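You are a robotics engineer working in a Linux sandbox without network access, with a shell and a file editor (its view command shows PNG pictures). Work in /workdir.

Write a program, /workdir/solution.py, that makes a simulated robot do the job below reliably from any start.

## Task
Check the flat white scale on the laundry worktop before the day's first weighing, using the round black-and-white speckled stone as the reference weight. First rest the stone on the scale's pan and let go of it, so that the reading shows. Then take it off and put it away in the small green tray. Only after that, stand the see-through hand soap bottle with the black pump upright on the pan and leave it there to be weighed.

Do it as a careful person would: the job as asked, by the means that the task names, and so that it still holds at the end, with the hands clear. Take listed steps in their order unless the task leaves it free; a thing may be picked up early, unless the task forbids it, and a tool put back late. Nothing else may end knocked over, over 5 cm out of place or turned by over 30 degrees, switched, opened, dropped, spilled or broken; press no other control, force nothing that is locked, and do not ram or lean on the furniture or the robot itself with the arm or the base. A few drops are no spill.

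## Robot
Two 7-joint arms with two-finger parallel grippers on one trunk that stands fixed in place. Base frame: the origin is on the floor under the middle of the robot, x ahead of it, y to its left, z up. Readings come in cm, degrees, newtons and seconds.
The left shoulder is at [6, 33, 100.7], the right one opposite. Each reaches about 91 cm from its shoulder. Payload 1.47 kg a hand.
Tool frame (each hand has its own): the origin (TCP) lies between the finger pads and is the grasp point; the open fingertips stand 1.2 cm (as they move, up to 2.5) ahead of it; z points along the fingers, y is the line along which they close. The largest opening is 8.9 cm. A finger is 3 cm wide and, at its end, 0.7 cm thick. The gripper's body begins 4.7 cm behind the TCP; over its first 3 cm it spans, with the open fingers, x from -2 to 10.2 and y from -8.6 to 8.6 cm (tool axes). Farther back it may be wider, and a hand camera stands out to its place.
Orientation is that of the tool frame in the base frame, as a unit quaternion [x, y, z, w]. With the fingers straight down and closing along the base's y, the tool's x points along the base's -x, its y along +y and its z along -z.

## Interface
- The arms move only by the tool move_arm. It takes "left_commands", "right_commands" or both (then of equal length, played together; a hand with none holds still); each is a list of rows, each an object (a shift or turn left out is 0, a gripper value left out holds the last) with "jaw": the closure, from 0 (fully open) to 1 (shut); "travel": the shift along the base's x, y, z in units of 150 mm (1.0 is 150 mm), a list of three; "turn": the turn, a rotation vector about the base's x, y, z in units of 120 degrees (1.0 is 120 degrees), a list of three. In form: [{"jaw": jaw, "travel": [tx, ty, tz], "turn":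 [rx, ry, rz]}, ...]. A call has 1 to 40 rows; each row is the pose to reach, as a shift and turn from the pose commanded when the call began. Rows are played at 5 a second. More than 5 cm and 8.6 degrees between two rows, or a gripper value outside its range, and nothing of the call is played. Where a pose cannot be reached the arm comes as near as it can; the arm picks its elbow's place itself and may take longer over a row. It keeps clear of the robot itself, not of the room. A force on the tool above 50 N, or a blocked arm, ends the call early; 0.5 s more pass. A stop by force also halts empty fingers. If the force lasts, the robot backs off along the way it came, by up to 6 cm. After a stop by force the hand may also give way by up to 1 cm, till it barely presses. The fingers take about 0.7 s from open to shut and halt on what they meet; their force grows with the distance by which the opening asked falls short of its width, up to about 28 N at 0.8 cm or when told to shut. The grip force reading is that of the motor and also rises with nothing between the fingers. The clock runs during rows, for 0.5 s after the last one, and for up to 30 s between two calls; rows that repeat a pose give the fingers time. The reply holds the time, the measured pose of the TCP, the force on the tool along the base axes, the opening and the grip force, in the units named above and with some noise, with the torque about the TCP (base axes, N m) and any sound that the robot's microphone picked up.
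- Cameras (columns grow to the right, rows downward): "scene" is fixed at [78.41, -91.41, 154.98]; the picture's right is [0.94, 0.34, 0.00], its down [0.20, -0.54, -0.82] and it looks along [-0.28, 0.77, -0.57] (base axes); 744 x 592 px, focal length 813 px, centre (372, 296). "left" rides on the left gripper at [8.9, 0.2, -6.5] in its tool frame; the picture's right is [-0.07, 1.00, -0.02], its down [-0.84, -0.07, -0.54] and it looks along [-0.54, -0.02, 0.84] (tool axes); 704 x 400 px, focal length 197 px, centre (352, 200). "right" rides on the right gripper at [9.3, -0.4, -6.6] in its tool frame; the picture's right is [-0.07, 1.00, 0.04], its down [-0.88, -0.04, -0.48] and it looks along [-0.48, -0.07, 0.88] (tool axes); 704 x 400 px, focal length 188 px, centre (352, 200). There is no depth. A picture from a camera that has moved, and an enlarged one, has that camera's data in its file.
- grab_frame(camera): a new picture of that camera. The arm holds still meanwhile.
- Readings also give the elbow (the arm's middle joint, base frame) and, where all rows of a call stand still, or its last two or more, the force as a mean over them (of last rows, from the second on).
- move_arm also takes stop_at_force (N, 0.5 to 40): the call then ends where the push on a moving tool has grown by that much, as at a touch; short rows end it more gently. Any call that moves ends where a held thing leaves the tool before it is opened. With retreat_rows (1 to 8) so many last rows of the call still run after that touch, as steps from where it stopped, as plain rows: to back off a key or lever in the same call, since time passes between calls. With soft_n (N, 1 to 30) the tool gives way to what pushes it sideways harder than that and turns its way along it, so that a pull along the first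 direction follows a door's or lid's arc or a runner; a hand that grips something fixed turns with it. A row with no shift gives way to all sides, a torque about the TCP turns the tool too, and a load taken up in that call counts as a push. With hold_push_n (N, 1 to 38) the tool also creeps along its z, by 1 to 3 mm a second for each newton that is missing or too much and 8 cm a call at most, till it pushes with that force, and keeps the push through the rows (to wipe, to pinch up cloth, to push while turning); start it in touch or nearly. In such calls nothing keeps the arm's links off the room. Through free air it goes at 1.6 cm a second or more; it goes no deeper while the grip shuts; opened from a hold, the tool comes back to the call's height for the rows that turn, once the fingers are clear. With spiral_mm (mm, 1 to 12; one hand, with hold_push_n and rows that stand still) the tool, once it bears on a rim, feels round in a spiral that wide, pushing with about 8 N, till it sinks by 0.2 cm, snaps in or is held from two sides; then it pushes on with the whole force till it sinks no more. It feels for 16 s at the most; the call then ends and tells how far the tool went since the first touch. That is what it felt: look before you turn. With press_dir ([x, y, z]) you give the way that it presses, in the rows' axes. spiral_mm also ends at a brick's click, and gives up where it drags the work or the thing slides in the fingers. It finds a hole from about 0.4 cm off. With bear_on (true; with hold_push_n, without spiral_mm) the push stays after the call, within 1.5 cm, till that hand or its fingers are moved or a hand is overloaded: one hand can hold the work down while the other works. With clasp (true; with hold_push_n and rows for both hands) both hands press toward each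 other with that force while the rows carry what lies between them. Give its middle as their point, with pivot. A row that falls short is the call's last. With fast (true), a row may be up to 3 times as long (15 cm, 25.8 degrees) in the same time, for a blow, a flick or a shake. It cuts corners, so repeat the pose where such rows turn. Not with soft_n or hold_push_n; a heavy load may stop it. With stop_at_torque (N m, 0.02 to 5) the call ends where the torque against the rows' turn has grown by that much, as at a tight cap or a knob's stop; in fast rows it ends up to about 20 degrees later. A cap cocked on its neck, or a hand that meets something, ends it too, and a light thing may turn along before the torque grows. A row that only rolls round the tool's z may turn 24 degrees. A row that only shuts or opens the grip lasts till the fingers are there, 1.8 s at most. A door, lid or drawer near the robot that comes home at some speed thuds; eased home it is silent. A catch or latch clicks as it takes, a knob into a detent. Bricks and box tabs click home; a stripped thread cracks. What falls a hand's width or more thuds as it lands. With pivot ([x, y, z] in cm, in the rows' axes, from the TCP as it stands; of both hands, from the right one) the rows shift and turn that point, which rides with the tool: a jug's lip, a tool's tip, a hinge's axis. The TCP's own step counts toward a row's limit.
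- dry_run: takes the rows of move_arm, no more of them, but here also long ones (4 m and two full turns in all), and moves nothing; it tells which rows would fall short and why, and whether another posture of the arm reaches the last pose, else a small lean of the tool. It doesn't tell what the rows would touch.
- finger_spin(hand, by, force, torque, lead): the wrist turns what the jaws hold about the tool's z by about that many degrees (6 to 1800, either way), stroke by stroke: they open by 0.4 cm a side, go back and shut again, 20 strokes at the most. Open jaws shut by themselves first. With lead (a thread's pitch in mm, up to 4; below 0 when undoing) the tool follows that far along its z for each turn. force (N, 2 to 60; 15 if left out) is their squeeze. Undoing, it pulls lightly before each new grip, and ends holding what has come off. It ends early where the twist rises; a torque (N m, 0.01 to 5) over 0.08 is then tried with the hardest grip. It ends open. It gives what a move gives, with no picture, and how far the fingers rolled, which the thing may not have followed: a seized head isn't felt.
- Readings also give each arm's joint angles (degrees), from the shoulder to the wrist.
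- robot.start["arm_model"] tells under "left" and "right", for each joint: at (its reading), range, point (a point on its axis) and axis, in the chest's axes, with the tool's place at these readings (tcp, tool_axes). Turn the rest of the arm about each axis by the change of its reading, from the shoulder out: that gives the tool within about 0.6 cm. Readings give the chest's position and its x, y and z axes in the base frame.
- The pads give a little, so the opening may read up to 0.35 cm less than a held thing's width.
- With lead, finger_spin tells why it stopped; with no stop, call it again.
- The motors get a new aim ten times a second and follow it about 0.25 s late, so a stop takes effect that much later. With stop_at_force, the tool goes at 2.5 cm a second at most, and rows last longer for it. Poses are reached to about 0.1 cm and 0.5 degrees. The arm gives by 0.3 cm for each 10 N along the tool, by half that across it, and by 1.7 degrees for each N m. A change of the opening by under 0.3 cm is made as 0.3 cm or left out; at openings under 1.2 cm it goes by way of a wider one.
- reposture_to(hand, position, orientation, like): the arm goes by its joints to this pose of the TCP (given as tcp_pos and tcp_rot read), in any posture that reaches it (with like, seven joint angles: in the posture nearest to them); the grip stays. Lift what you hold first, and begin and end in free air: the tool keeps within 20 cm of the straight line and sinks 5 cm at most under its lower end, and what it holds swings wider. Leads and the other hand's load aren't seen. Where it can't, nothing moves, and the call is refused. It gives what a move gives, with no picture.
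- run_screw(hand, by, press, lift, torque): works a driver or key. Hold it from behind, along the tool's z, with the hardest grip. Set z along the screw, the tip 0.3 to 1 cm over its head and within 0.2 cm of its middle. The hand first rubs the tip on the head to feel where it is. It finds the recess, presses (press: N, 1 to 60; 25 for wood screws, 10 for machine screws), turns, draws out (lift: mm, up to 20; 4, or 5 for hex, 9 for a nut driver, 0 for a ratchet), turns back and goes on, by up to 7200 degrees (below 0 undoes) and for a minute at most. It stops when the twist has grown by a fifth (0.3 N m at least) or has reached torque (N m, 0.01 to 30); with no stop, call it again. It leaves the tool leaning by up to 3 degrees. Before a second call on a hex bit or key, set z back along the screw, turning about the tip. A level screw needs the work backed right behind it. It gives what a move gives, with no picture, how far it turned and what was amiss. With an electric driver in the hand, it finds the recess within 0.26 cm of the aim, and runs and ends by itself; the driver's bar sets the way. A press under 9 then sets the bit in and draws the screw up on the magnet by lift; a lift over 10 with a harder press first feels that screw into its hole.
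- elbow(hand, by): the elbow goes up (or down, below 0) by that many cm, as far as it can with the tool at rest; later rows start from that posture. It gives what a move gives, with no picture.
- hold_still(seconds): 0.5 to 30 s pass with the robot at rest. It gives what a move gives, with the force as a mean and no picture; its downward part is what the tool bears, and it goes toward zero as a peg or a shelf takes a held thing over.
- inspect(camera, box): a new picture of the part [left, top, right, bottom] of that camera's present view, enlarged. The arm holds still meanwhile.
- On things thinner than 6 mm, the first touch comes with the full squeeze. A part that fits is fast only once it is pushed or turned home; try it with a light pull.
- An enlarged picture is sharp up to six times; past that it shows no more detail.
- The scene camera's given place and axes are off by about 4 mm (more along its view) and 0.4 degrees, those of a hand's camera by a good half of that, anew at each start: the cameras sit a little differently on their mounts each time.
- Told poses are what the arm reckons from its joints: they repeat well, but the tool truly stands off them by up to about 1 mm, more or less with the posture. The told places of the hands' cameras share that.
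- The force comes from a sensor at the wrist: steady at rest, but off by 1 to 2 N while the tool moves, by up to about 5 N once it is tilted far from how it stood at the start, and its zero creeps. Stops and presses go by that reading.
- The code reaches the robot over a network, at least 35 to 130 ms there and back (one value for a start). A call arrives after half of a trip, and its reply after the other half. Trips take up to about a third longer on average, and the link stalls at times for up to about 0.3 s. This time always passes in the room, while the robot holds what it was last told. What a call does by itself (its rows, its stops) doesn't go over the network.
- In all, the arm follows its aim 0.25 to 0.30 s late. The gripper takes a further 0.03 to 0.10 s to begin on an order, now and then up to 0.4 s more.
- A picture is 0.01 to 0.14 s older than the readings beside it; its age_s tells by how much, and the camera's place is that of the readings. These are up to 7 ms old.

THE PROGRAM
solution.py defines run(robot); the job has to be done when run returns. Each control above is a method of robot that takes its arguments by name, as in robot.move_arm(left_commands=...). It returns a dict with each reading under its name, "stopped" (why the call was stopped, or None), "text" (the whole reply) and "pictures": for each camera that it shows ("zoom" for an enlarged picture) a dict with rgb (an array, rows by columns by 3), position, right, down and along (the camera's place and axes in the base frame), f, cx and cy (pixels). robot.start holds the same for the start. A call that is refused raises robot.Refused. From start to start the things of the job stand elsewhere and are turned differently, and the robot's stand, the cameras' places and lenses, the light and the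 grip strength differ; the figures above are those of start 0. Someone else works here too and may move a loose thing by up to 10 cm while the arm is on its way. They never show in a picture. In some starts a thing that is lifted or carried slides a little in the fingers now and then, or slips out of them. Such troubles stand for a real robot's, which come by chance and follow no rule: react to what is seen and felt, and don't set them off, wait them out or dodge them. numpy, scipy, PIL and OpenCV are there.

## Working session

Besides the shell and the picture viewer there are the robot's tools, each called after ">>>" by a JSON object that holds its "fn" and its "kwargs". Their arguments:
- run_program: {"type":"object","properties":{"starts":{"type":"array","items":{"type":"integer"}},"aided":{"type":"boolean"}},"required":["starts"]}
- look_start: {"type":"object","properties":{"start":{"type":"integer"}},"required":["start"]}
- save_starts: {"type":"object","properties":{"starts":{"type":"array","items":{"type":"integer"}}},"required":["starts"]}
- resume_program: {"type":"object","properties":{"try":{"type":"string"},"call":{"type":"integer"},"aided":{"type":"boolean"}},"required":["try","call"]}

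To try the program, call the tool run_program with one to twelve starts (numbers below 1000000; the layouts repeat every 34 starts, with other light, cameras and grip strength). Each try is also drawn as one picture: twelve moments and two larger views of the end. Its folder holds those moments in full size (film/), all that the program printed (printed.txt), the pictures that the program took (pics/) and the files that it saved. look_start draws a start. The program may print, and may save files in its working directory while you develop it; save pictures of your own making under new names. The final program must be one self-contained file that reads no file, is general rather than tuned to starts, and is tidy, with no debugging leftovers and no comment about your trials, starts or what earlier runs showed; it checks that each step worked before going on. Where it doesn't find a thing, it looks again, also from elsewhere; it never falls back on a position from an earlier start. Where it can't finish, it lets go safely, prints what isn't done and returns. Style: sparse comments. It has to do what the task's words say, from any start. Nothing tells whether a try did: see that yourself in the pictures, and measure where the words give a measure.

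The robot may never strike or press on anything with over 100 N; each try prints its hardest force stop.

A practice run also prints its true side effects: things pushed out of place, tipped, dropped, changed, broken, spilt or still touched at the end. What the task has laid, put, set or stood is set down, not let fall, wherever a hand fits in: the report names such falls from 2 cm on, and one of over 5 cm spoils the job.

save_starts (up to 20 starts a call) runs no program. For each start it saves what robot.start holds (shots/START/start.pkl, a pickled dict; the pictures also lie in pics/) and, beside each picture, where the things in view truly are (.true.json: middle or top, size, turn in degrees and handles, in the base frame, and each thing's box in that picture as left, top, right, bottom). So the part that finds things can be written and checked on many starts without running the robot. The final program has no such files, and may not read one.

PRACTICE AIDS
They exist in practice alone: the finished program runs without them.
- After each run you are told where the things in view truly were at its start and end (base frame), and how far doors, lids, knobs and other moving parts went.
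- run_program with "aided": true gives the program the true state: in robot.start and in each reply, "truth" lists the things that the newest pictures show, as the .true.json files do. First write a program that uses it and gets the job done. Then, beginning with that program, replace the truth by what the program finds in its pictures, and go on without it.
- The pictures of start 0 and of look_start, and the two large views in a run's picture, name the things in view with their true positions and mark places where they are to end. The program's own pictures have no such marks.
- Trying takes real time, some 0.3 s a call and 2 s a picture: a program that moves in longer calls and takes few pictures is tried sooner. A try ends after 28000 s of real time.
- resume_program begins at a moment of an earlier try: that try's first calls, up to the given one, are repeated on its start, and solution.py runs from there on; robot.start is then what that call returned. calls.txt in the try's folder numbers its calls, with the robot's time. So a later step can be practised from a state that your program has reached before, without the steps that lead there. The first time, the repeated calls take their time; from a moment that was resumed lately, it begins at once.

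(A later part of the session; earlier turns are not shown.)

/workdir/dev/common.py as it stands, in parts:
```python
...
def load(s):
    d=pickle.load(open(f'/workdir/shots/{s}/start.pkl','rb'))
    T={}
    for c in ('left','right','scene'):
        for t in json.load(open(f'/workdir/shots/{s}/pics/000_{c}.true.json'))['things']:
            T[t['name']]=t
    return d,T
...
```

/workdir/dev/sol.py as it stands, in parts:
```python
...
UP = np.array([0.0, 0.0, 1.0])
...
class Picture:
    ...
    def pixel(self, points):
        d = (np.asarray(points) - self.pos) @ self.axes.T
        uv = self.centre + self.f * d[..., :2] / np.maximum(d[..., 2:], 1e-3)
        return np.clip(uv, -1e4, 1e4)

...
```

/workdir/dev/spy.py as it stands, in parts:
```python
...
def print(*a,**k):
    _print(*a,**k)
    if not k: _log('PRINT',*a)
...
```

```bash
cd /workdir/dev && cat > /tmp/o.py <<'E'
import pickle,sys,numpy as np,cv2
from sol import *
D=pickle.load(open('../runs/036_start1024/spy.pkl','rb'))
ims=[]
for f in D['F']:
    if f[0]!='rim': continue
    row=[]
    for i in f[1]:
        L=D['L'][i]; P=Picture(L['pic'],L['balls']); P.pos=L['pos']
        im=np.array(L['pic']['rgb'],np.uint8).copy()
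        im[P.hidden]//=2
        cv2.polylines(im,[P.pixel(f[5]).astype(np.int32)],True,(255,0,0),1)
        cv2.circle(im,tuple(P.pixel(f[2][:3]+2.2*UP).astype(int)),3,(0,255,0),-1)
        row.append(cv2.resize(im,(640,364)))
    ims.append(np.hstack(row)); print(f[4],f[2])
cv2.imwrite('a.png',np.vstack(ims)[...,::-1])
E
PYTHONPATH=. python /tmp/o.py; grep -h outline ../runs/03[0-6]*/log.txt | awk '{print $3}' | sort -n | uniq -c | head -30
```

```text
      1 0.65
      1 0.68
      1 0.75
      1 0.77
      1 0.79
      1 0.80
      1 0.81
      4 0.82
      3 0.83
      4 0.85
      1 0.87Traceback (most recent call last):
  File "/tmp/o.py", line 1, in <module>
    import pickle,sys,numpy as np,cv2
ModuleNotFoundError: No module named 'cv2'
```

```bash
cd /workdir/dev && echo $PYTHONPATH; cp /tmp/o.py o_.py && python o_.py
```

```text
0.6463023034095764 [ 48.99527844 -33.61201565  90.75         0.        ]
0.7867232335090637 [ 48.99527844 -33.61201565  90.75         0.        ]
0.8011751539230346 [ 41.9742745  -54.01717949  92.55         0.        ]
```

View /workdir/dev/a.png

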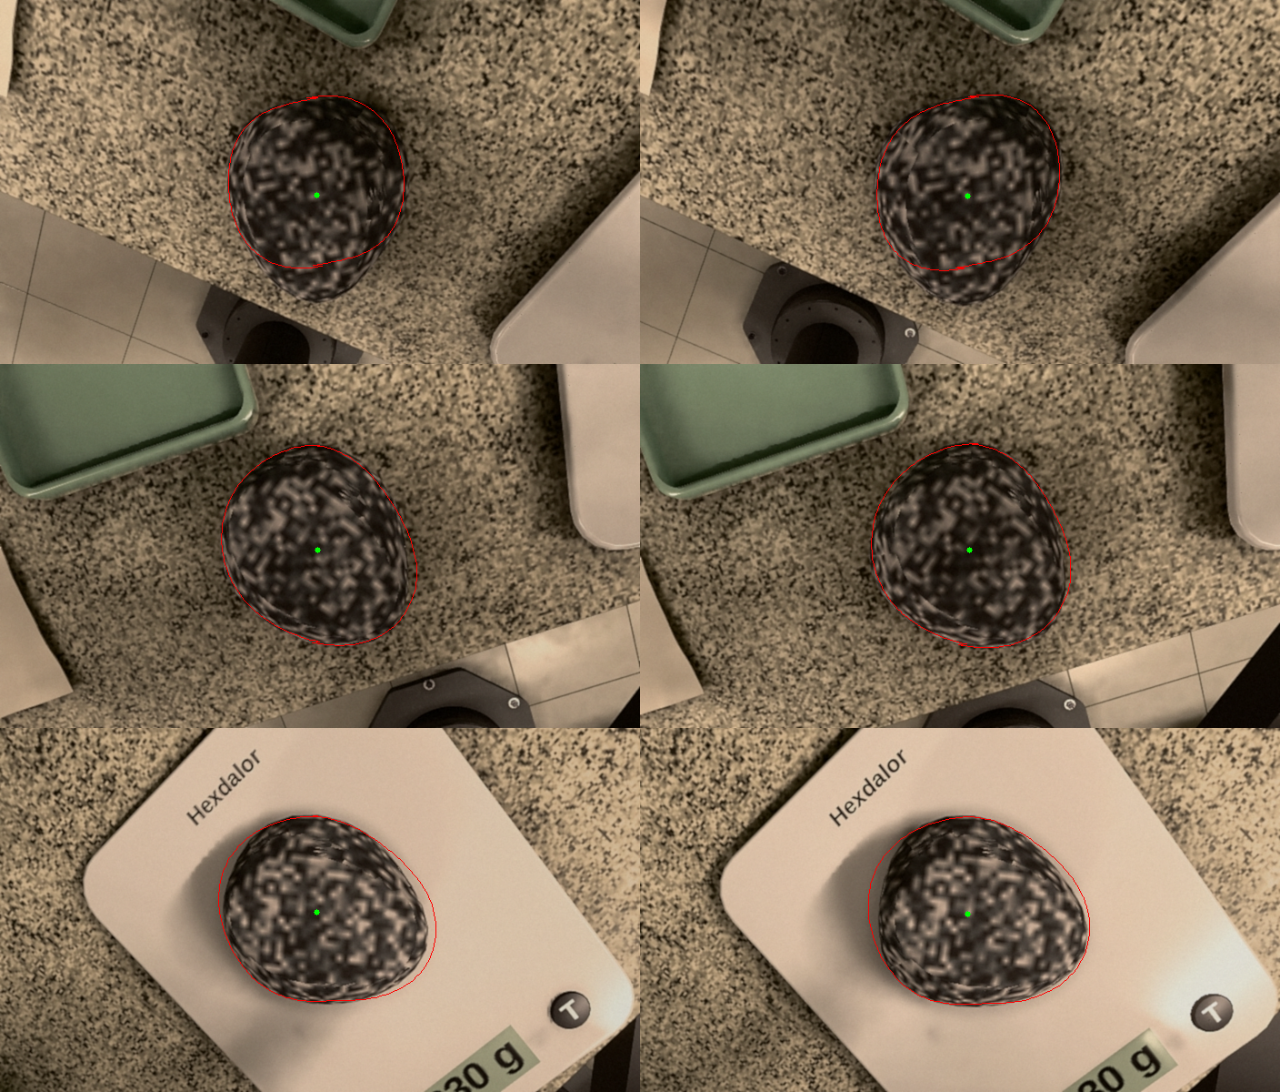

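>>> {"fn": "run_program", "kwargs": {"starts": [2040,2041,2042,2043,2045,2046,2047,2048,2049,2050,2058,2066]}}

```text
start 2040: the program ran to its end; ended at 246 s after 187 calls; force stops 0; side effects: none; picture: runs/038_start2040/film.png
truly, at the start (base frame, cm): massage stone middle [56.3, -9.3, 92.3], turned -44.0 degrees; bench scale pan top [66.0, -30.9, 91.9], turned -96.0 degrees; trinket tray middle [75.6, -12.0, 90.9], turned 76.0 degrees; hand soap bottle middle [66.4, -49.9, 99.2], turned -51.0 degrees; bench scale tare button middle [55.1, -35.3, 92.0], slid to -0.0 (shut 0.0, open 0.2)
truly, at the end (base frame, cm): massage stone middle [75.9, -11.9, 92.7], turned -156.0 degrees; bench scale pan top [66.0, -30.9, 91.9], turned -96.0 degrees; trinket tray middle [75.6, -12.0, 90.9], turned 76.0 degrees; hand soap bottle middle [65.8, -30.7, 101.0], turned 51.0 degrees; hand soap pump middle [66.7, -31.1, 111.9], slid to -0.0 (shut 0.0, open 1.1); bench scale tare button middle [55.1, -35.3, 92.0], slid to -0.0 (shut 0.0, open 0.2); bench scale middle [64.2, -30.7, 91.0], turned -96.0 degrees; refill beaker middle [57.0, -61.1, 93.8], turned 84.0 degrees; folded duster middle [60.1, -26.2, 72.3]
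truly, parts that move: bench scale tare button slides from 0 (shut) to 2 (open) mm: -0 at the start, -0 to -0 on the way, -0 at the end; hand soap pump slides from 0 (shut) to 11 (open) mm: -0 at the start, -0 to -0 on the way, -0 at the end; shampoo canister tap turns from 0 (shut) to 90 (open) degrees: 0 at the start, 0 to 0 on the way, 0 at the end; shower gel canister tap turns from 0 (shut) to 90 (open) degrees: 0 at the start, 0 to 0 on the way, 0 at the end; laundry unit third top drawer slides from 0 (shut) to 390 (open) mm: 43.1 at the start, 43.1 to 43.1 on the way, 43.1 at the end; laundry unit third third drawer slides from 0 (shut) to 390 (open) mm: 0 at the start, 0 to 0 on the way, 0 at the end
Done.

start 2041: the program ran to its end; ended at 244 s after 181 calls; force stops 0; side effects: none; picture: runs/038_start2041/film.png
truly, at the start (base frame, cm): massage stone middle [45.2, -36.8, 93.2], turned 137.0 degrees; bench scale pan top [37.2, -67.2, 92.7], turned -128.0 degrees; trinket tray middle [60.2, -54.6, 91.7], turned -139.0 degrees; hand soap bottle middle [28.8, -84.4, 100.1], turned 55.0 degrees; bench scale tare button middle [25.6, -65.1, 92.9], slid to -0.0 (shut 0.0, open 0.2); bench scale middle [35.8, -66.1, 91.8], turned -128.0 degrees; hand soap pump middle [29.7, -84.7, 111.0], slid to -0.0 (shut 0.0, open 1.1); refill beaker middle [14.0, -74.0, 94.7], turned 43.0 degrees
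truly, at the end (base frame, cm): massage stone middle [60.1, -54.9, 93.6], turned 156.0 degrees; bench scale pan top [37.2, -67.2, 92.7], turned -128.0 degrees; trinket tray middle [60.2, -54.6, 91.7], turned -139.0 degrees; hand soap bottle middle [37.1, -67.4, 101.9], turned 47.0 degrees; refill beaker middle [14.0, -74.0, 94.7], turned 43.0 degrees; bench scale tare button middle [25.6, -65.1, 92.9], slid to -0.0 (shut 0.0, open 0.2); hand soap pump middle [37.9, -67.8, 112.8], slid to -0.0 (shut 0.0, open 1.1); bench scale middle [35.8, -66.1, 91.8], turned -128.0 degrees; shampoo canister tap middle [27.5, -90.2, 112.4], turned to 0.0 degrees (shut 0.0, open 90.0); refill beaker middle [-0.5, -87.7, 94.7], turned 43.0 degrees; shower gel canister tap middle [13.0, -103.9, 112.4], turned to 0.0 degrees (shut 0.0, open 90.0)
truly, parts that move: bench scale tare button slides from 0 (shut) to 2 (open) mm: -0 at the start, -0 to -0 on the way, -0 at the end; hand soap pump slides from 0 (shut) to 11 (open) mm: -0 at the start, -0 to -0 on the way, -0 at the end; shampoo canister tap turns from 0 (shut) to 90 (open) degrees: 0 at the start, 0 to 0 on the way, 0 at the end; shower gel canister tap turns from 0 (shut) to 90 (open) degrees: 0 at the start, 0 to 0 on the way, 0 at the end; laundry unit third top drawer slides from 0 (shut) to 390 (open) mm: 0 at the start, 0 to 0 on the way, 0 at the end; laundry unit third third drawer slides from 0 (shut) to 390 (open) mm: 0 at the start, 0 to 0 on the way, 0 at the end
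Done.

start 2042: the program ran to its end; ended at 234 s after 187 calls; force stops 0; side effects: none; picture: runs/038_start2042/film.png
truly, at the start (base frame, cm): massage stone middle [62.3, -15.0, 93.0], turned 44.0 degrees; bench scale pan top [71.7, -30.6, 92.6], turned -76.0 degrees; trinket tray middle [74.5, -10.1, 91.6], turned 108.0 degrees; hand soap bottle middle [68.4, -53.4, 100.0], turned -92.0 degrees; press dial middle [66.7, 40.1, 94.3], turned to 0.0 degrees (shut 0.0, open 180.0); bench scale tare button middle [63.0, -38.5, 92.7], slid to -0.0 (shut 0.0, open 0.2); hand soap pump middle [67.5, -53.7, 110.8], slid to -0.0 (shut 0.0, open 1.1); bench scale middle [69.9, -31.1, 91.7], turned -76.0 degrees
truly, at the end (base frame, cm): massage stone middle [74.5, -10.2, 93.4], turned 54.0 degrees; bench scale pan top [71.7, -30.6, 92.6], turned -76.0 degrees; trinket tray middle [74.5, -10.1, 91.6], turned 108.0 degrees; hand soap bottle middle [72.1, -31.0, 101.8], turned 22.0 degrees; bench scale tare button middle [63.0, -38.5, 92.7], slid to -0.0 (shut 0.0, open 0.2); hand soap pump middle [72.8, -31.7, 112.6], slid to -0.0 (shut 0.0, open 1.1); bench scale middle [69.9, -31.1, 91.7], turned -76.0 degrees; refill beaker middle [71.8, -60.8, 94.6], turned 91.0 degrees
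truly, parts that move: press dial turns from 0 (shut) to 180 (open) degrees: 0 at the start, 0 to 0 on the way, 0 at the end; bench scale tare button slides from 0 (shut) to 2 (open) mm: -0 at the start, -0 to -0 on the way, -0 at the end; hand soap pump slides from 0 (shut) to 11 (open) mm: -0 at the start, -0 to -0 on the way, -0 at the end; shampoo canister tap turns from 0 (shut) to 90 (open) degrees: 0 at the start, 0 to 0 on the way, 0 at the end; shower gel canister tap turns from 0 (shut) to 90 (open) degrees: 0 at the start, 0 to 0 on the way, 0 at the end; laundry unit third top drawer slides from 0 (shut) to 390 (open) mm: 0 at the start, 0 to 0 on the way, 0 at the end; laundry unit third third drawer slides from 0 (shut) to 390 (open) mm: 0 at the start, 0 to 0 on the way, 0 at the end
Done.

start 2043: the program ran to its end; ended at 240 s after 180 calls; force stops 0; side effects: none; picture: runs/038_start2043/film.png
truly, at the start (base frame, cm): massage stone middle [64.1, 0.5, 92.0], turned 114.0 degrees; bench scale pan top [72.8, -25.8, 91.6], turned -80.0 degrees; trinket tray middle [79.2, -0.2, 90.6], turned -62.0 degrees; hand soap bottle middle [70.3, -49.6, 98.9], turned 6.0 degrees
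truly, at the end (base frame, cm): massage stone middle [79.5, 0.4, 92.4], turned 54.0 degrees; bench scale pan top [72.8, -25.8, 91.6], turned -80.0 degrees; trinket tray middle [79.2, -0.2, 90.6], turned -62.0 degrees; hand soap bottle middle [72.7, -26.0, 100.7], turned 23.0 degrees; hand soap pump middle [73.3, -26.8, 111.6], slid to -0.0 (shut 0.0, open 1.1); bench scale tare button middle [63.5, -33.0, 91.7], slid to -0.0 (shut 0.0, open 0.2); refill beaker middle [58.3, -47.1, 93.5], turned 86.0 degrees; bench scale middle [71.0, -26.1, 90.7], turned -80.0 degrees; shampoo canister tap middle [79.1, -50.0, 111.2], turned to 0.0 degrees (shut 0.0, open 90.0); refill beaker middle [56.8, -67.0, 93.5], turned 86.0 degrees; press dial middle [62.9, 53.9, 93.3], turned to 0.0 degrees (shut 0.0, open 180.0)
truly, parts that move: press dial turns from 0 (shut) to 180 (open) degrees: 0 at the start, 0 to 0 on the way, 0 at the end; hand soap pump slides from 0 (shut) to 11 (open) mm: -0 at the start, -0 to -0 on the way, -0 at the end; shower gel canister tap turns from 0 (shut) to 90 (open) degrees: 0 at the start, 0 to 0 on the way, 0 at the end; shampoo canister tap turns from 0 (shut) to 90 (open) degrees: 0 at the start, 0 to 0 on the way, 0 at the end; bench scale tare button slides from 0 (shut) to 2 (open) mm: -0 at the start, -0 to -0 on the way, -0 at the end; laundry unit third top drawer slides from 0 (shut) to 390 (open) mm: 0 at the start, 0 to 0 on the way, 0 at the end; laundry unit third third drawer slides from 0 (shut) to 390 (open) mm: 0 at the start, 0 to 0 on the way, 0 at the end
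Done.

start 2045: the program ran to its end; ended at 235 s after 181 calls; force stops 0; side effects: none; picture: runs/038_start2045/film.png
truly, at the start (base frame, cm): massage stone middle [53.8, 15.2, 92.6], turned -28.0 degrees; bench scale pan top [70.0, -10.0, 92.1], turned -108.0 degrees; trinket tray middle [71.7, 11.6, 91.1], turned -176.0 degrees; hand soap bottle middle [55.9, -45.9, 99.5], turned -169.0 degrees; hand soap pump middle [55.5, -45.0, 110.4], slid to -0.0 (shut 0.0, open 1.1); bench scale tare button middle [58.5, -12.1, 92.2], slid to -0.0 (shut 0.0, open 0.2); refill beaker middle [61.9, -40.1, 94.1], turned 91.0 degrees
truly, at the end (base frame, cm): massage stone middle [71.7, 11.2, 93.0], turned 64.0 degrees; bench scale pan top [70.0, -10.0, 92.1], turned -108.0 degrees; trinket tray middle [71.7, 11.6, 91.1], turned -176.0 degrees; hand soap bottle middle [69.9, -10.2, 101.3], turned -169.0 degrees; hand soap pump middle [69.5, -9.4, 112.2], slid to -0.0 (shut 0.0, open 1.1); bench scale tare button middle [58.5, -12.1, 92.2], slid to -0.0 (shut 0.0, open 0.2); bench scale middle [68.3, -9.4, 91.2], turned -108.0 degrees; refill beaker middle [61.9, -40.1, 94.1], turned 91.0 degrees; press dial middle [56.8, 60.8, 93.8], turned to 0.0 degrees (shut 0.0, open 180.0)
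truly, parts that move: hand soap pump slides from 0 (shut) to 11 (open) mm: -0 at the start, -0 to -0 on the way, -0 at the end; bench scale tare button slides from 0 (shut) to 2 (open) mm: -0 at the start, -0 to -0 on the way, -0 at the end; press dial turns from 0 (shut) to 180 (open) degrees: 0 at the start, 0 to 0 on the way, 0 at the end; shower gel canister tap turns from 0 (shut) to 90 (open) degrees: 0 at the start, 0 to 0 on the way, 0 at the end; shampoo canister tap turns from 0 (shut) to 90 (open) degrees: 0 at the start, 0 to 0 on the way, 0 at the end; laundry unit third top drawer slides from 0 (shut) to 390 (open) mm: 0 at the start, 0 to 0 on the way, 0 at the end; laundry unit third third drawer slides from 0 (shut) to 390 (open) mm: 0 at the start, 0 to 0 on the way, 0 at the end
Done.

start 2046: the program ran to its end; ended at 228 s after 179 calls; force stops 0; side effects: none; picture: runs/038_start2046/film.png
truly, at the start (base frame, cm): massage stone middle [50.0, 13.4, 92.3], turned -3.0 degrees; bench scale pan top [65.6, -5.9, 91.9], turned -103.0 degrees; trinket tray middle [71.5, 14.0, 90.9], turned 121.0 degrees; hand soap bottle middle [73.9, -26.3, 99.2], turned 158.0 degrees; bench scale tare button middle [54.2, -8.9, 92.0], slid to -0.0 (shut 0.0, open 0.2); bench scale middle [63.8, -5.5, 91.0], turned -103.0 degrees; hand soap pump middle [74.0, -25.3, 110.1], slid to -0.0 (shut 0.0, open 1.1); refill beaker middle [60.6, -36.4, 93.8], turned 92.0 degrees; linen guest cloth middle [62.4, 37.9, 90.1], its own corners [[74.9, 25.7, 90.2], [74.8, 49.6, 90.2], [50.6, 49.6, 90.1], [50.8, 25.7, 90.2]], 100% lying open
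truly, at the end (base frame, cm): massage stone middle [71.4, 14.2, 92.7], turned 47.0 degrees; bench scale pan top [65.6, -5.9, 91.9], turned -103.0 degrees; trinket tray middle [71.5, 14.0, 90.9], turned 121.0 degrees; hand soap bottle middle [65.5, -5.8, 101.0], turned 168.0 degrees; bench scale tare button middle [54.2, -8.9, 92.0], slid to -0.0 (shut 0.0, open 0.2); hand soap pump middle [65.4, -4.8, 111.9], slid to -0.0 (shut 0.0, open 1.1); bench scale middle [63.8, -5.5, 91.0], turned -103.0 degrees; refill beaker middle [60.6, -36.4, 93.8], turned 92.0 degrees; press dial middle [55.0, 64.5, 93.6], turned to 0.0 degrees (shut 0.0, open 180.0)
truly, parts that move: bench scale tare button slides from 0 (shut) to 2 (open) mm: -0 at the start, -0 to -0 on the way, -0 at the end; hand soap pump slides from 0 (shut) to 11 (open) mm: -0 at the start, -0 to -0 on the way, -0 at the end; press dial turns from 0 (shut) to 180 (open) degrees: 0 at the start, 0 to 0 on the way, 0 at the end; shampoo canister tap turns from 0 (shut) to 90 (open) degrees: 0 at the start, 0 to 0 on the way, 0 at the end; shower gel canister tap turns from 0 (shut) to 90 (open) degrees: 0 at the start, 0 to 0 on the way, 0 at the end; laundry unit third top drawer slides from 0 (shut) to 390 (open) mm: 0 at the start, 0 to 0 on the way, 0 at the end; laundry unit third third drawer slides from 0 (shut) to 390 (open) mm: 0 at the start, 0 to 0 on the way, 0 at the end
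Done.

start 2047: the program ran to its end; ended at 234 s after 181 calls; force stops 0; side effects: none; picture: runs/038_start2047/film.png
truly, at the start (base frame, cm): massage stone middle [55.2, 15.0, 91.4], turned -86.0 degrees; bench scale pan top [61.9, -10.7, 90.9], turned -99.0 degrees; trinket tray middle [66.0, 10.8, 89.9], turned 89.0 degrees; hand soap bottle middle [53.2, -25.9, 98.3], turned 180.0 degrees; hand soap pump middle [52.9, -25.0, 109.2], slid to -0.0 (shut 0.0, open 1.1); bench scale tare button middle [50.8, -14.6, 91.0], slid to -0.0 (shut 0.0, open 0.2); bench scale middle [60.1, -10.5, 90.0], turned -99.0 degrees
truly, at the end (base frame, cm): massage stone middle [66.0, 10.5, 91.8], turned -137.0 degrees; bench scale pan top [61.9, -10.7, 90.9], turned -99.0 degrees; trinket tray middle [66.0, 10.8, 89.9], turned 89.0 degrees; hand soap bottle middle [61.9, -10.6, 100.1], turned 161.0 degrees; hand soap pump middle [61.9, -9.6, 111.0], slid to -0.0 (shut 0.0, open 1.1); bench scale tare button middle [50.8, -14.6, 91.0], slid to -0.0 (shut 0.0, open 0.2); bench scale middle [60.1, -10.5, 90.0], turned -99.0 degrees; press dial middle [59.1, 59.4, 92.6], turned to 0.0 degrees (shut 0.0, open 180.0)
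truly, parts that move: hand soap pump slides from 0 (shut) to 11 (open) mm: -0 at the start, -0 to -0 on the way, -0 at the end; bench scale tare button slides from 0 (shut) to 2 (open) mm: -0 at the start, -0 to -0 on the way, -0 at the end; press dial turns from 0 (shut) to 180 (open) degrees: 0 at the start, 0 to 0 on the way, 0 at the end; shampoo canister tap turns from 0 (shut) to 90 (open) degrees: 0 at the start, 0 to 0 on the way, 0 at the end; shower gel canister tap turns from 0 (shut) to 90 (open) degrees: 0 at the start, 0 to 0 on the way, 0 at the end; laundry unit third top drawer slides from 0 (shut) to 390 (open) mm: 0 at the start, 0 to 0 on the way, 0 at the end; laundry unit third third drawer slides from 0 (shut) to 390 (open) mm: 0 at the start, 0 to 0 on the way, 0 at the end
Done.

start 2048: the program ran to its end; ended at 261 s after 191 calls; force stops 0; side effects: none; picture: runs/038_start2048/film.png
truly, at the start (base frame, cm): massage stone middle [44.6, -57.1, 92.7], turned 111.0 degrees; bench scale pan top [36.5, -72.7, 92.3], turned -122.0 degrees; trinket tray middle [54.6, -45.5, 91.3], turned -48.0 degrees; hand soap bottle middle [6.9, -90.9, 99.6], turned 115.0 degrees; bench scale middle [35.0, -71.8, 91.4], turned -122.0 degrees; ink pad middle [63.0, -68.2, 91.2], turned 63.0 degrees; bench scale tare button middle [24.8, -72.0, 92.4], slid to -0.0 (shut 0.0, open 0.2); linen guest cloth middle [69.1, -29.5, 90.5], its own corners [[68.4, -47.0, 90.5], [86.1, -31.0, 90.6], [70.0, -13.0, 90.5], [52.3, -29.0, 90.6]], 100% lying open; laundry unit third top drawer middle [52.7, -48.0, 75.3], slid to 4.79 (shut 0.0, open 39.0); check stamp middle [73.6, -66.8, 94.2], turned -137.0 degrees; folded duster middle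 [48.8, -42.5, 72.6]; folded duster middle [37.5, -53.0, 72.6]
truly, at the end (base frame, cm): massage stone middle [54.8, -45.9, 93.1], turned -105.0 degrees; bench scale pan top [36.5, -72.7, 92.3], turned -122.0 degrees; trinket tray middle [54.6, -45.5, 91.3], turned -48.0 degrees; hand soap bottle middle [36.6, -72.7, 101.4], turned 143.0 degrees; refill beaker middle [12.6, -77.7, 94.2], turned 43.0 degrees; bench scale tare button middle [24.8, -72.0, 92.4], slid to -0.0 (shut 0.0, open 0.2); hand soap pump middle [36.9, -71.8, 112.3], slid to -0.0 (shut 0.0, open 1.1); shampoo canister tap middle [26.0, -93.9, 111.9], turned to 0.0 degrees (shut 0.0, open 90.0); bench scale middle [35.0, -71.8, 91.4], turned -122.0 degrees; refill beaker middle [-2.0, -91.4, 94.2], turned 43.0 degrees
truly, parts that move: bench scale tare button slides from 0 (shut) to 2 (open) mm: -0 at the start, -0 to -0 on the way, -0 at the end; laundry unit third top drawer slides from 0 (shut) to 390 (open) mm: 47.9 at the start, 47.9 to 47.9 on the way, 47.9 at the end; hand soap pump slides from 0 (shut) to 11 (open) mm: -0 at the start, -0 to -0 on the way, -0 at the end; shampoo canister tap turns from 0 (shut) to 90 (open) degrees: 0 at the start, 0 to 0 on the way, 0 at the end; shower gel canister tap turns from 0 (shut) to 90 (open) degrees: 0 at the start, 0 to 0 on the way, 0 at the end; laundry unit third third drawer slides from 0 (shut) to 390 (open) mm: 0 at the start, 0 to 0 on the way, 0 at the end
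Done.

start 2049: the program ran to its end; ended at 249 s after 181 calls; force stops 0; side effects: none; picture: runs/038_start2049/film.png
truly, at the start (base frame, cm): massage stone middle [56.9, -25.2, 91.4], turned 148.0 degrees; bench scale pan top [74.7, -47.8, 90.9], turned -90.0 degrees; trinket tray middle [71.0, -27.3, 89.9], turned 77.0 degrees; hand soap bottle middle [54.0, -81.8, 98.3], turned 3.0 degrees; linen guest cloth middle [69.2, 6.8, 89.2], its own corners [[81.0, -6.2, 89.2], [82.3, 17.6, 89.2], [58.2, 19.3, 89.2], [56.8, -4.6, 89.3]], 100% lying open; bench scale tare button middle [64.3, -53.3, 91.0], slid to -0.0 (shut 0.0, open 0.2)
truly, at the end (base frame, cm): massage stone middle [70.9, -27.6, 91.8], turned -178.0 degrees; bench scale pan top [74.7, -47.8, 90.9], turned -90.0 degrees; trinket tray middle [71.0, -27.3, 89.9], turned 77.0 degrees; hand soap bottle middle [74.5, -47.8, 100.1], turned -14.0 degrees; hand soap pump middle [74.6, -48.7, 111.0], slid to -0.0 (shut 0.0, open 1.1); bench scale tare button middle [64.3, -53.3, 91.0], slid to -0.0 (shut 0.0, open 0.2); refill beaker middle [60.7, -69.1, 92.9], turned 121.0 degrees; bench scale middle [72.9, -47.8, 90.0], turned -90.0 degrees; shampoo canister tap middle [83.5, -69.4, 110.6], turned to 0.0 degrees (shut 0.0, open 90.0)
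truly, parts that move: bench scale tare button slides from 0 (shut) to 2 (open) mm: -0 at the start, -0 to -0 on the way, -0 at the end; shampoo canister tap turns from 0 (shut) to 90 (open) degrees: 0 at the start, 0 to 0 on the way, 0 at the end; hand soap pump slides from 0 (shut) to 11 (open) mm: -0 at the start, -0 to -0 on the way, -0 at the end; shower gel canister tap turns from 0 (shut) to 90 (open) degrees: 0 at the start, 0 to 0 on the way, 0 at the end; laundry unit third top drawer slides from 0 (shut) to 390 (open) mm: 0 at the start, 0 to 0 on the way, 0 at the end; laundry unit third third drawer slides from 0 (shut) to 390 (open) mm: 59.7 at the start, 59.7 to 59.7 on the way, 59.7 at the end
Done.

start 2050: the program ran to its end; ended at 239 s after 181 calls; force stops 0; side effects: none; picture: runs/038_start2050/film.png
truly, at the start (base frame, cm): massage stone middle [67.6, -10.2, 93.1], turned -69.0 degrees; bench scale pan top [81.7, -25.7, 92.7], turned -102.0 degrees; trinket tray middle [81.4, -5.6, 91.7], turned 67.0 degrees; hand soap bottle middle [93.3, -49.2, 100.1], turned 13.0 degrees
truly, at the end (base frame, cm): massage stone middle [81.7, -5.9, 93.5], turned -143.0 degrees; bench scale pan top [81.7, -25.7, 92.7], turned -102.0 degrees; trinket tray middle [81.4, -5.6, 91.7], turned 67.0 degrees; hand soap bottle middle [81.5, -25.8, 101.9], turned 18.0 degrees; bench scale tare button middle [70.4, -28.8, 92.8], slid to -0.0 (shut 0.0, open 0.2); hand soap pump middle [82.1, -26.6, 112.8], slid to -0.0 (shut 0.0, open 1.1); bench scale middle [79.9, -25.3, 91.8], turned -102.0 degrees; folded duster middle [73.8, -21.1, 73.1]; refill beaker middle [79.8, -55.7, 94.7], turned 96.0 degrees; folded duster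 middle [72.4, -5.7, 73.1]; laundry unit third top drawer middle [79.1, -6.0, 75.8], slid to 6.3 (shut 0.0, open 39.0)
truly, parts that move: bench scale tare button slides from 0 (shut) to 2 (open) mm: -0 at the start, -0 to -0 on the way, -0 at the end; hand soap pump slides from 0 (shut) to 11 (open) mm: -0 at the start, -0 to -0 on the way, -0 at the end; shampoo canister tap turns from 0 (shut) to 90 (open) degrees: 0 at the start, 0 to 0 on the way, 0 at the end; shower gel canister tap turns from 0 (shut) to 90 (open) degrees: 0 at the start, 0 to 0 on the way, 0 at the end; laundry unit third top drawer slides from 0 (shut) to 390 (open) mm: 63 at the start, 63 to 63 on the way, 63 at the end; laundry unit third third drawer slides from 0 (shut) to 390 (open) mm: 0 at the start, 0 to 0 on the way, 0 at the end
Done.

start 2058: the program ran to its end; ended at 242 s after 175 calls; force stops 0; side effects: none; picture: runs/038_start2058/film.png
truly, at the start (base frame, cm): massage stone middle [-1.4, 64.3, 92.8], turned 129.0 degrees; bench scale pan top [37.8, 77.9, 92.3], turned -12.0 degrees; trinket tray middle [15.4, 77.8, 91.3], turned -123.0 degrees; hand soap bottle middle [59.0, 78.1, 99.7], turned -132.0 degrees; welcome tray middle [60.5, -23.8, 88.2], turned -176.0 degrees; linen guest cloth middle [-22.7, 64.9, 90.6], its own corners [[-11.2, 78.1, 90.6], [-35.0, 76.7, 90.6], [-33.8, 52.5, 90.6], [-10.0, 53.9, 90.7]], 100% lying open
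truly, at the end (base frame, cm): massage stone middle [15.4, 77.9, 93.2], turned 172.0 degrees; bench scale pan top [37.8, 77.9, 92.3], turned -12.0 degrees; trinket tray middle [15.4, 77.8, 91.3], turned -123.0 degrees; hand soap bottle middle [38.0, 77.9, 101.5], turned -128.0 degrees; bench scale tare button middle [41.1, 66.6, 92.4], slid to -0.0 (shut 0.0, open 0.2); hand soap pump middle [37.1, 78.3, 112.4], slid to -0.0 (shut 0.0, open 1.1); refill beaker middle [53.6, 64.4, 94.3], turned 139.0 degrees; bench scale middle [37.5, 76.1, 91.4], turned -12.0 degrees; shampoo canister tap middle [51.3, 87.8, 112.0], turned to 0.0 degrees (shut 0.0, open 90.0); lid middle [57.0, -44.1, 95.3], turned -176.0 degrees; body lotion bottle middle [57.0, -44.1, 91.4], turned -176.0 degrees; refill beaker middle [71.5, 68.3, 94.3], turned -176.0 degrees; lid middle [63.0, -43.7, 95.3], turned -176.0 degrees
truly, parts that move: press dial turns from 0 (shut) to 180 (open) degrees: 0 at the start, 0 to 0 on the way, 0 at the end; hand soap pump slides from 0 (shut) to 11 (open) mm: -0 at the start, -0 to -0 on the way, -0 at the end; shampoo canister tap turns from 0 (shut) to 90 (open) degrees: 0 at the start, 0 to 0 on the way, 0 at the end; bench scale tare button slides from 0 (shut) to 2 (open) mm: -0 at the start, -0 to -0 on the way, -0 at the end; shower gel canister tap turns from 0 (shut) to 90 (open) degrees: 0 at the start, 0 to 0 on the way, 0 at the end; laundry unit third top drawer slides from 0 (shut) to 390 (open) mm: 0 at the start, 0 to 0 on the way, 0 at the end; laundry unit third third drawer slides from 0 (shut) to 390 (open) mm: 0 at the start, 0 to 0 on the way, 0 at the end
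Done.

start 2066: the program ran to its end; ended at 236 s after 186 calls; force stops 0; side effects: none; picture: runs/038_start2066/film.png
truly, at the start (base frame, cm): massage stone middle [69.7, 24.6, 93.1], turned 4.0 degrees; bench scale pan top [89.0, 36.1, 92.7], turned -52.0 degrees; trinket tray middle [80.6, 55.3, 91.7], turned 127.0 degrees; hand soap bottle middle [95.2, 24.4, 100.1], turned 128.0 degrees; linen guest cloth middle [48.2, 59.8, 91.0], its own corners [[65.6, 58.4, 91.0], [50.3, 76.7, 91.0], [31.6, 61.3, 91.0], [47.0, 43.0, 91.0]], 100% lying open
truly, at the end (base frame, cm): massage stone middle [80.3, 55.5, 93.5], turned 62.0 degrees; bench scale pan top [89.0, 36.1, 92.7], turned -52.0 degrees; trinket tray middle [80.6, 55.3, 91.7], turned 127.0 degrees; hand soap bottle middle [89.1, 36.1, 101.9], turned 110.0 degrees; bench scale tare button middle [84.3, 25.3, 92.8], slid to -0.0 (shut 0.0, open 0.2); hand soap pump middle [89.9, 36.7, 112.8], slid to -0.0 (shut 0.0, open 1.1); bench scale middle [87.6, 35.0, 91.8], turned -52.0 degrees; welcome tray middle [26.9, -60.0, 88.6], turned 131.0 degrees; refill beaker middle [94.1, 1.4, 94.7], turned 131.0 degrees; folded duster middle [70.6, 27.4, 73.1]; lid middle [8.6, -69.4, 95.7], turned 131.0 degrees; laundry unit third top drawer middle [66.2, 42.8, 75.8], slid to 4.57 (shut 0.0, open 39.0); folded duster middle [60.5, 39.1, 73.1]; lid middle [16.5, -78.4, 95.7], turned 131.0 degrees; shampoo canister tap middle [110.8, 14.2, 112.4], turned to 0.0 degrees (shut 0.0, open 90.0); body lotion bottle middle [8.6, -69.4, 91.8], turned 131.0 degrees
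truly, parts that move: bench scale tare button slides from 0 (shut) to 2 (open) mm: -0 at the start, -0 to -0 on the way, -0 at the end; hand soap pump slides from 0 (shut) to 11 (open) mm: -0 at the start, -0 to -0 on the way, -0 at the end; shampoo canister tap turns from 0 (shut) to 90 (open) degrees: 0 at the start, 0 to 0 on the way, 0 at the end; laundry unit third top drawer slides from 0 (shut) to 390 (open) mm: 45.7 at the start, 45.7 to 45.7 on the way, 45.7 at the end; laundry unit third third drawer slides from 0 (shut) to 390 (open) mm: 0 at the start, 0 to 0 on the way, 0 at the end; shower gel canister tap turns from 0 (shut) to 90 (open) degrees: 0 at the start, 0 to 0 on the way, 0 at the end
Done.
```

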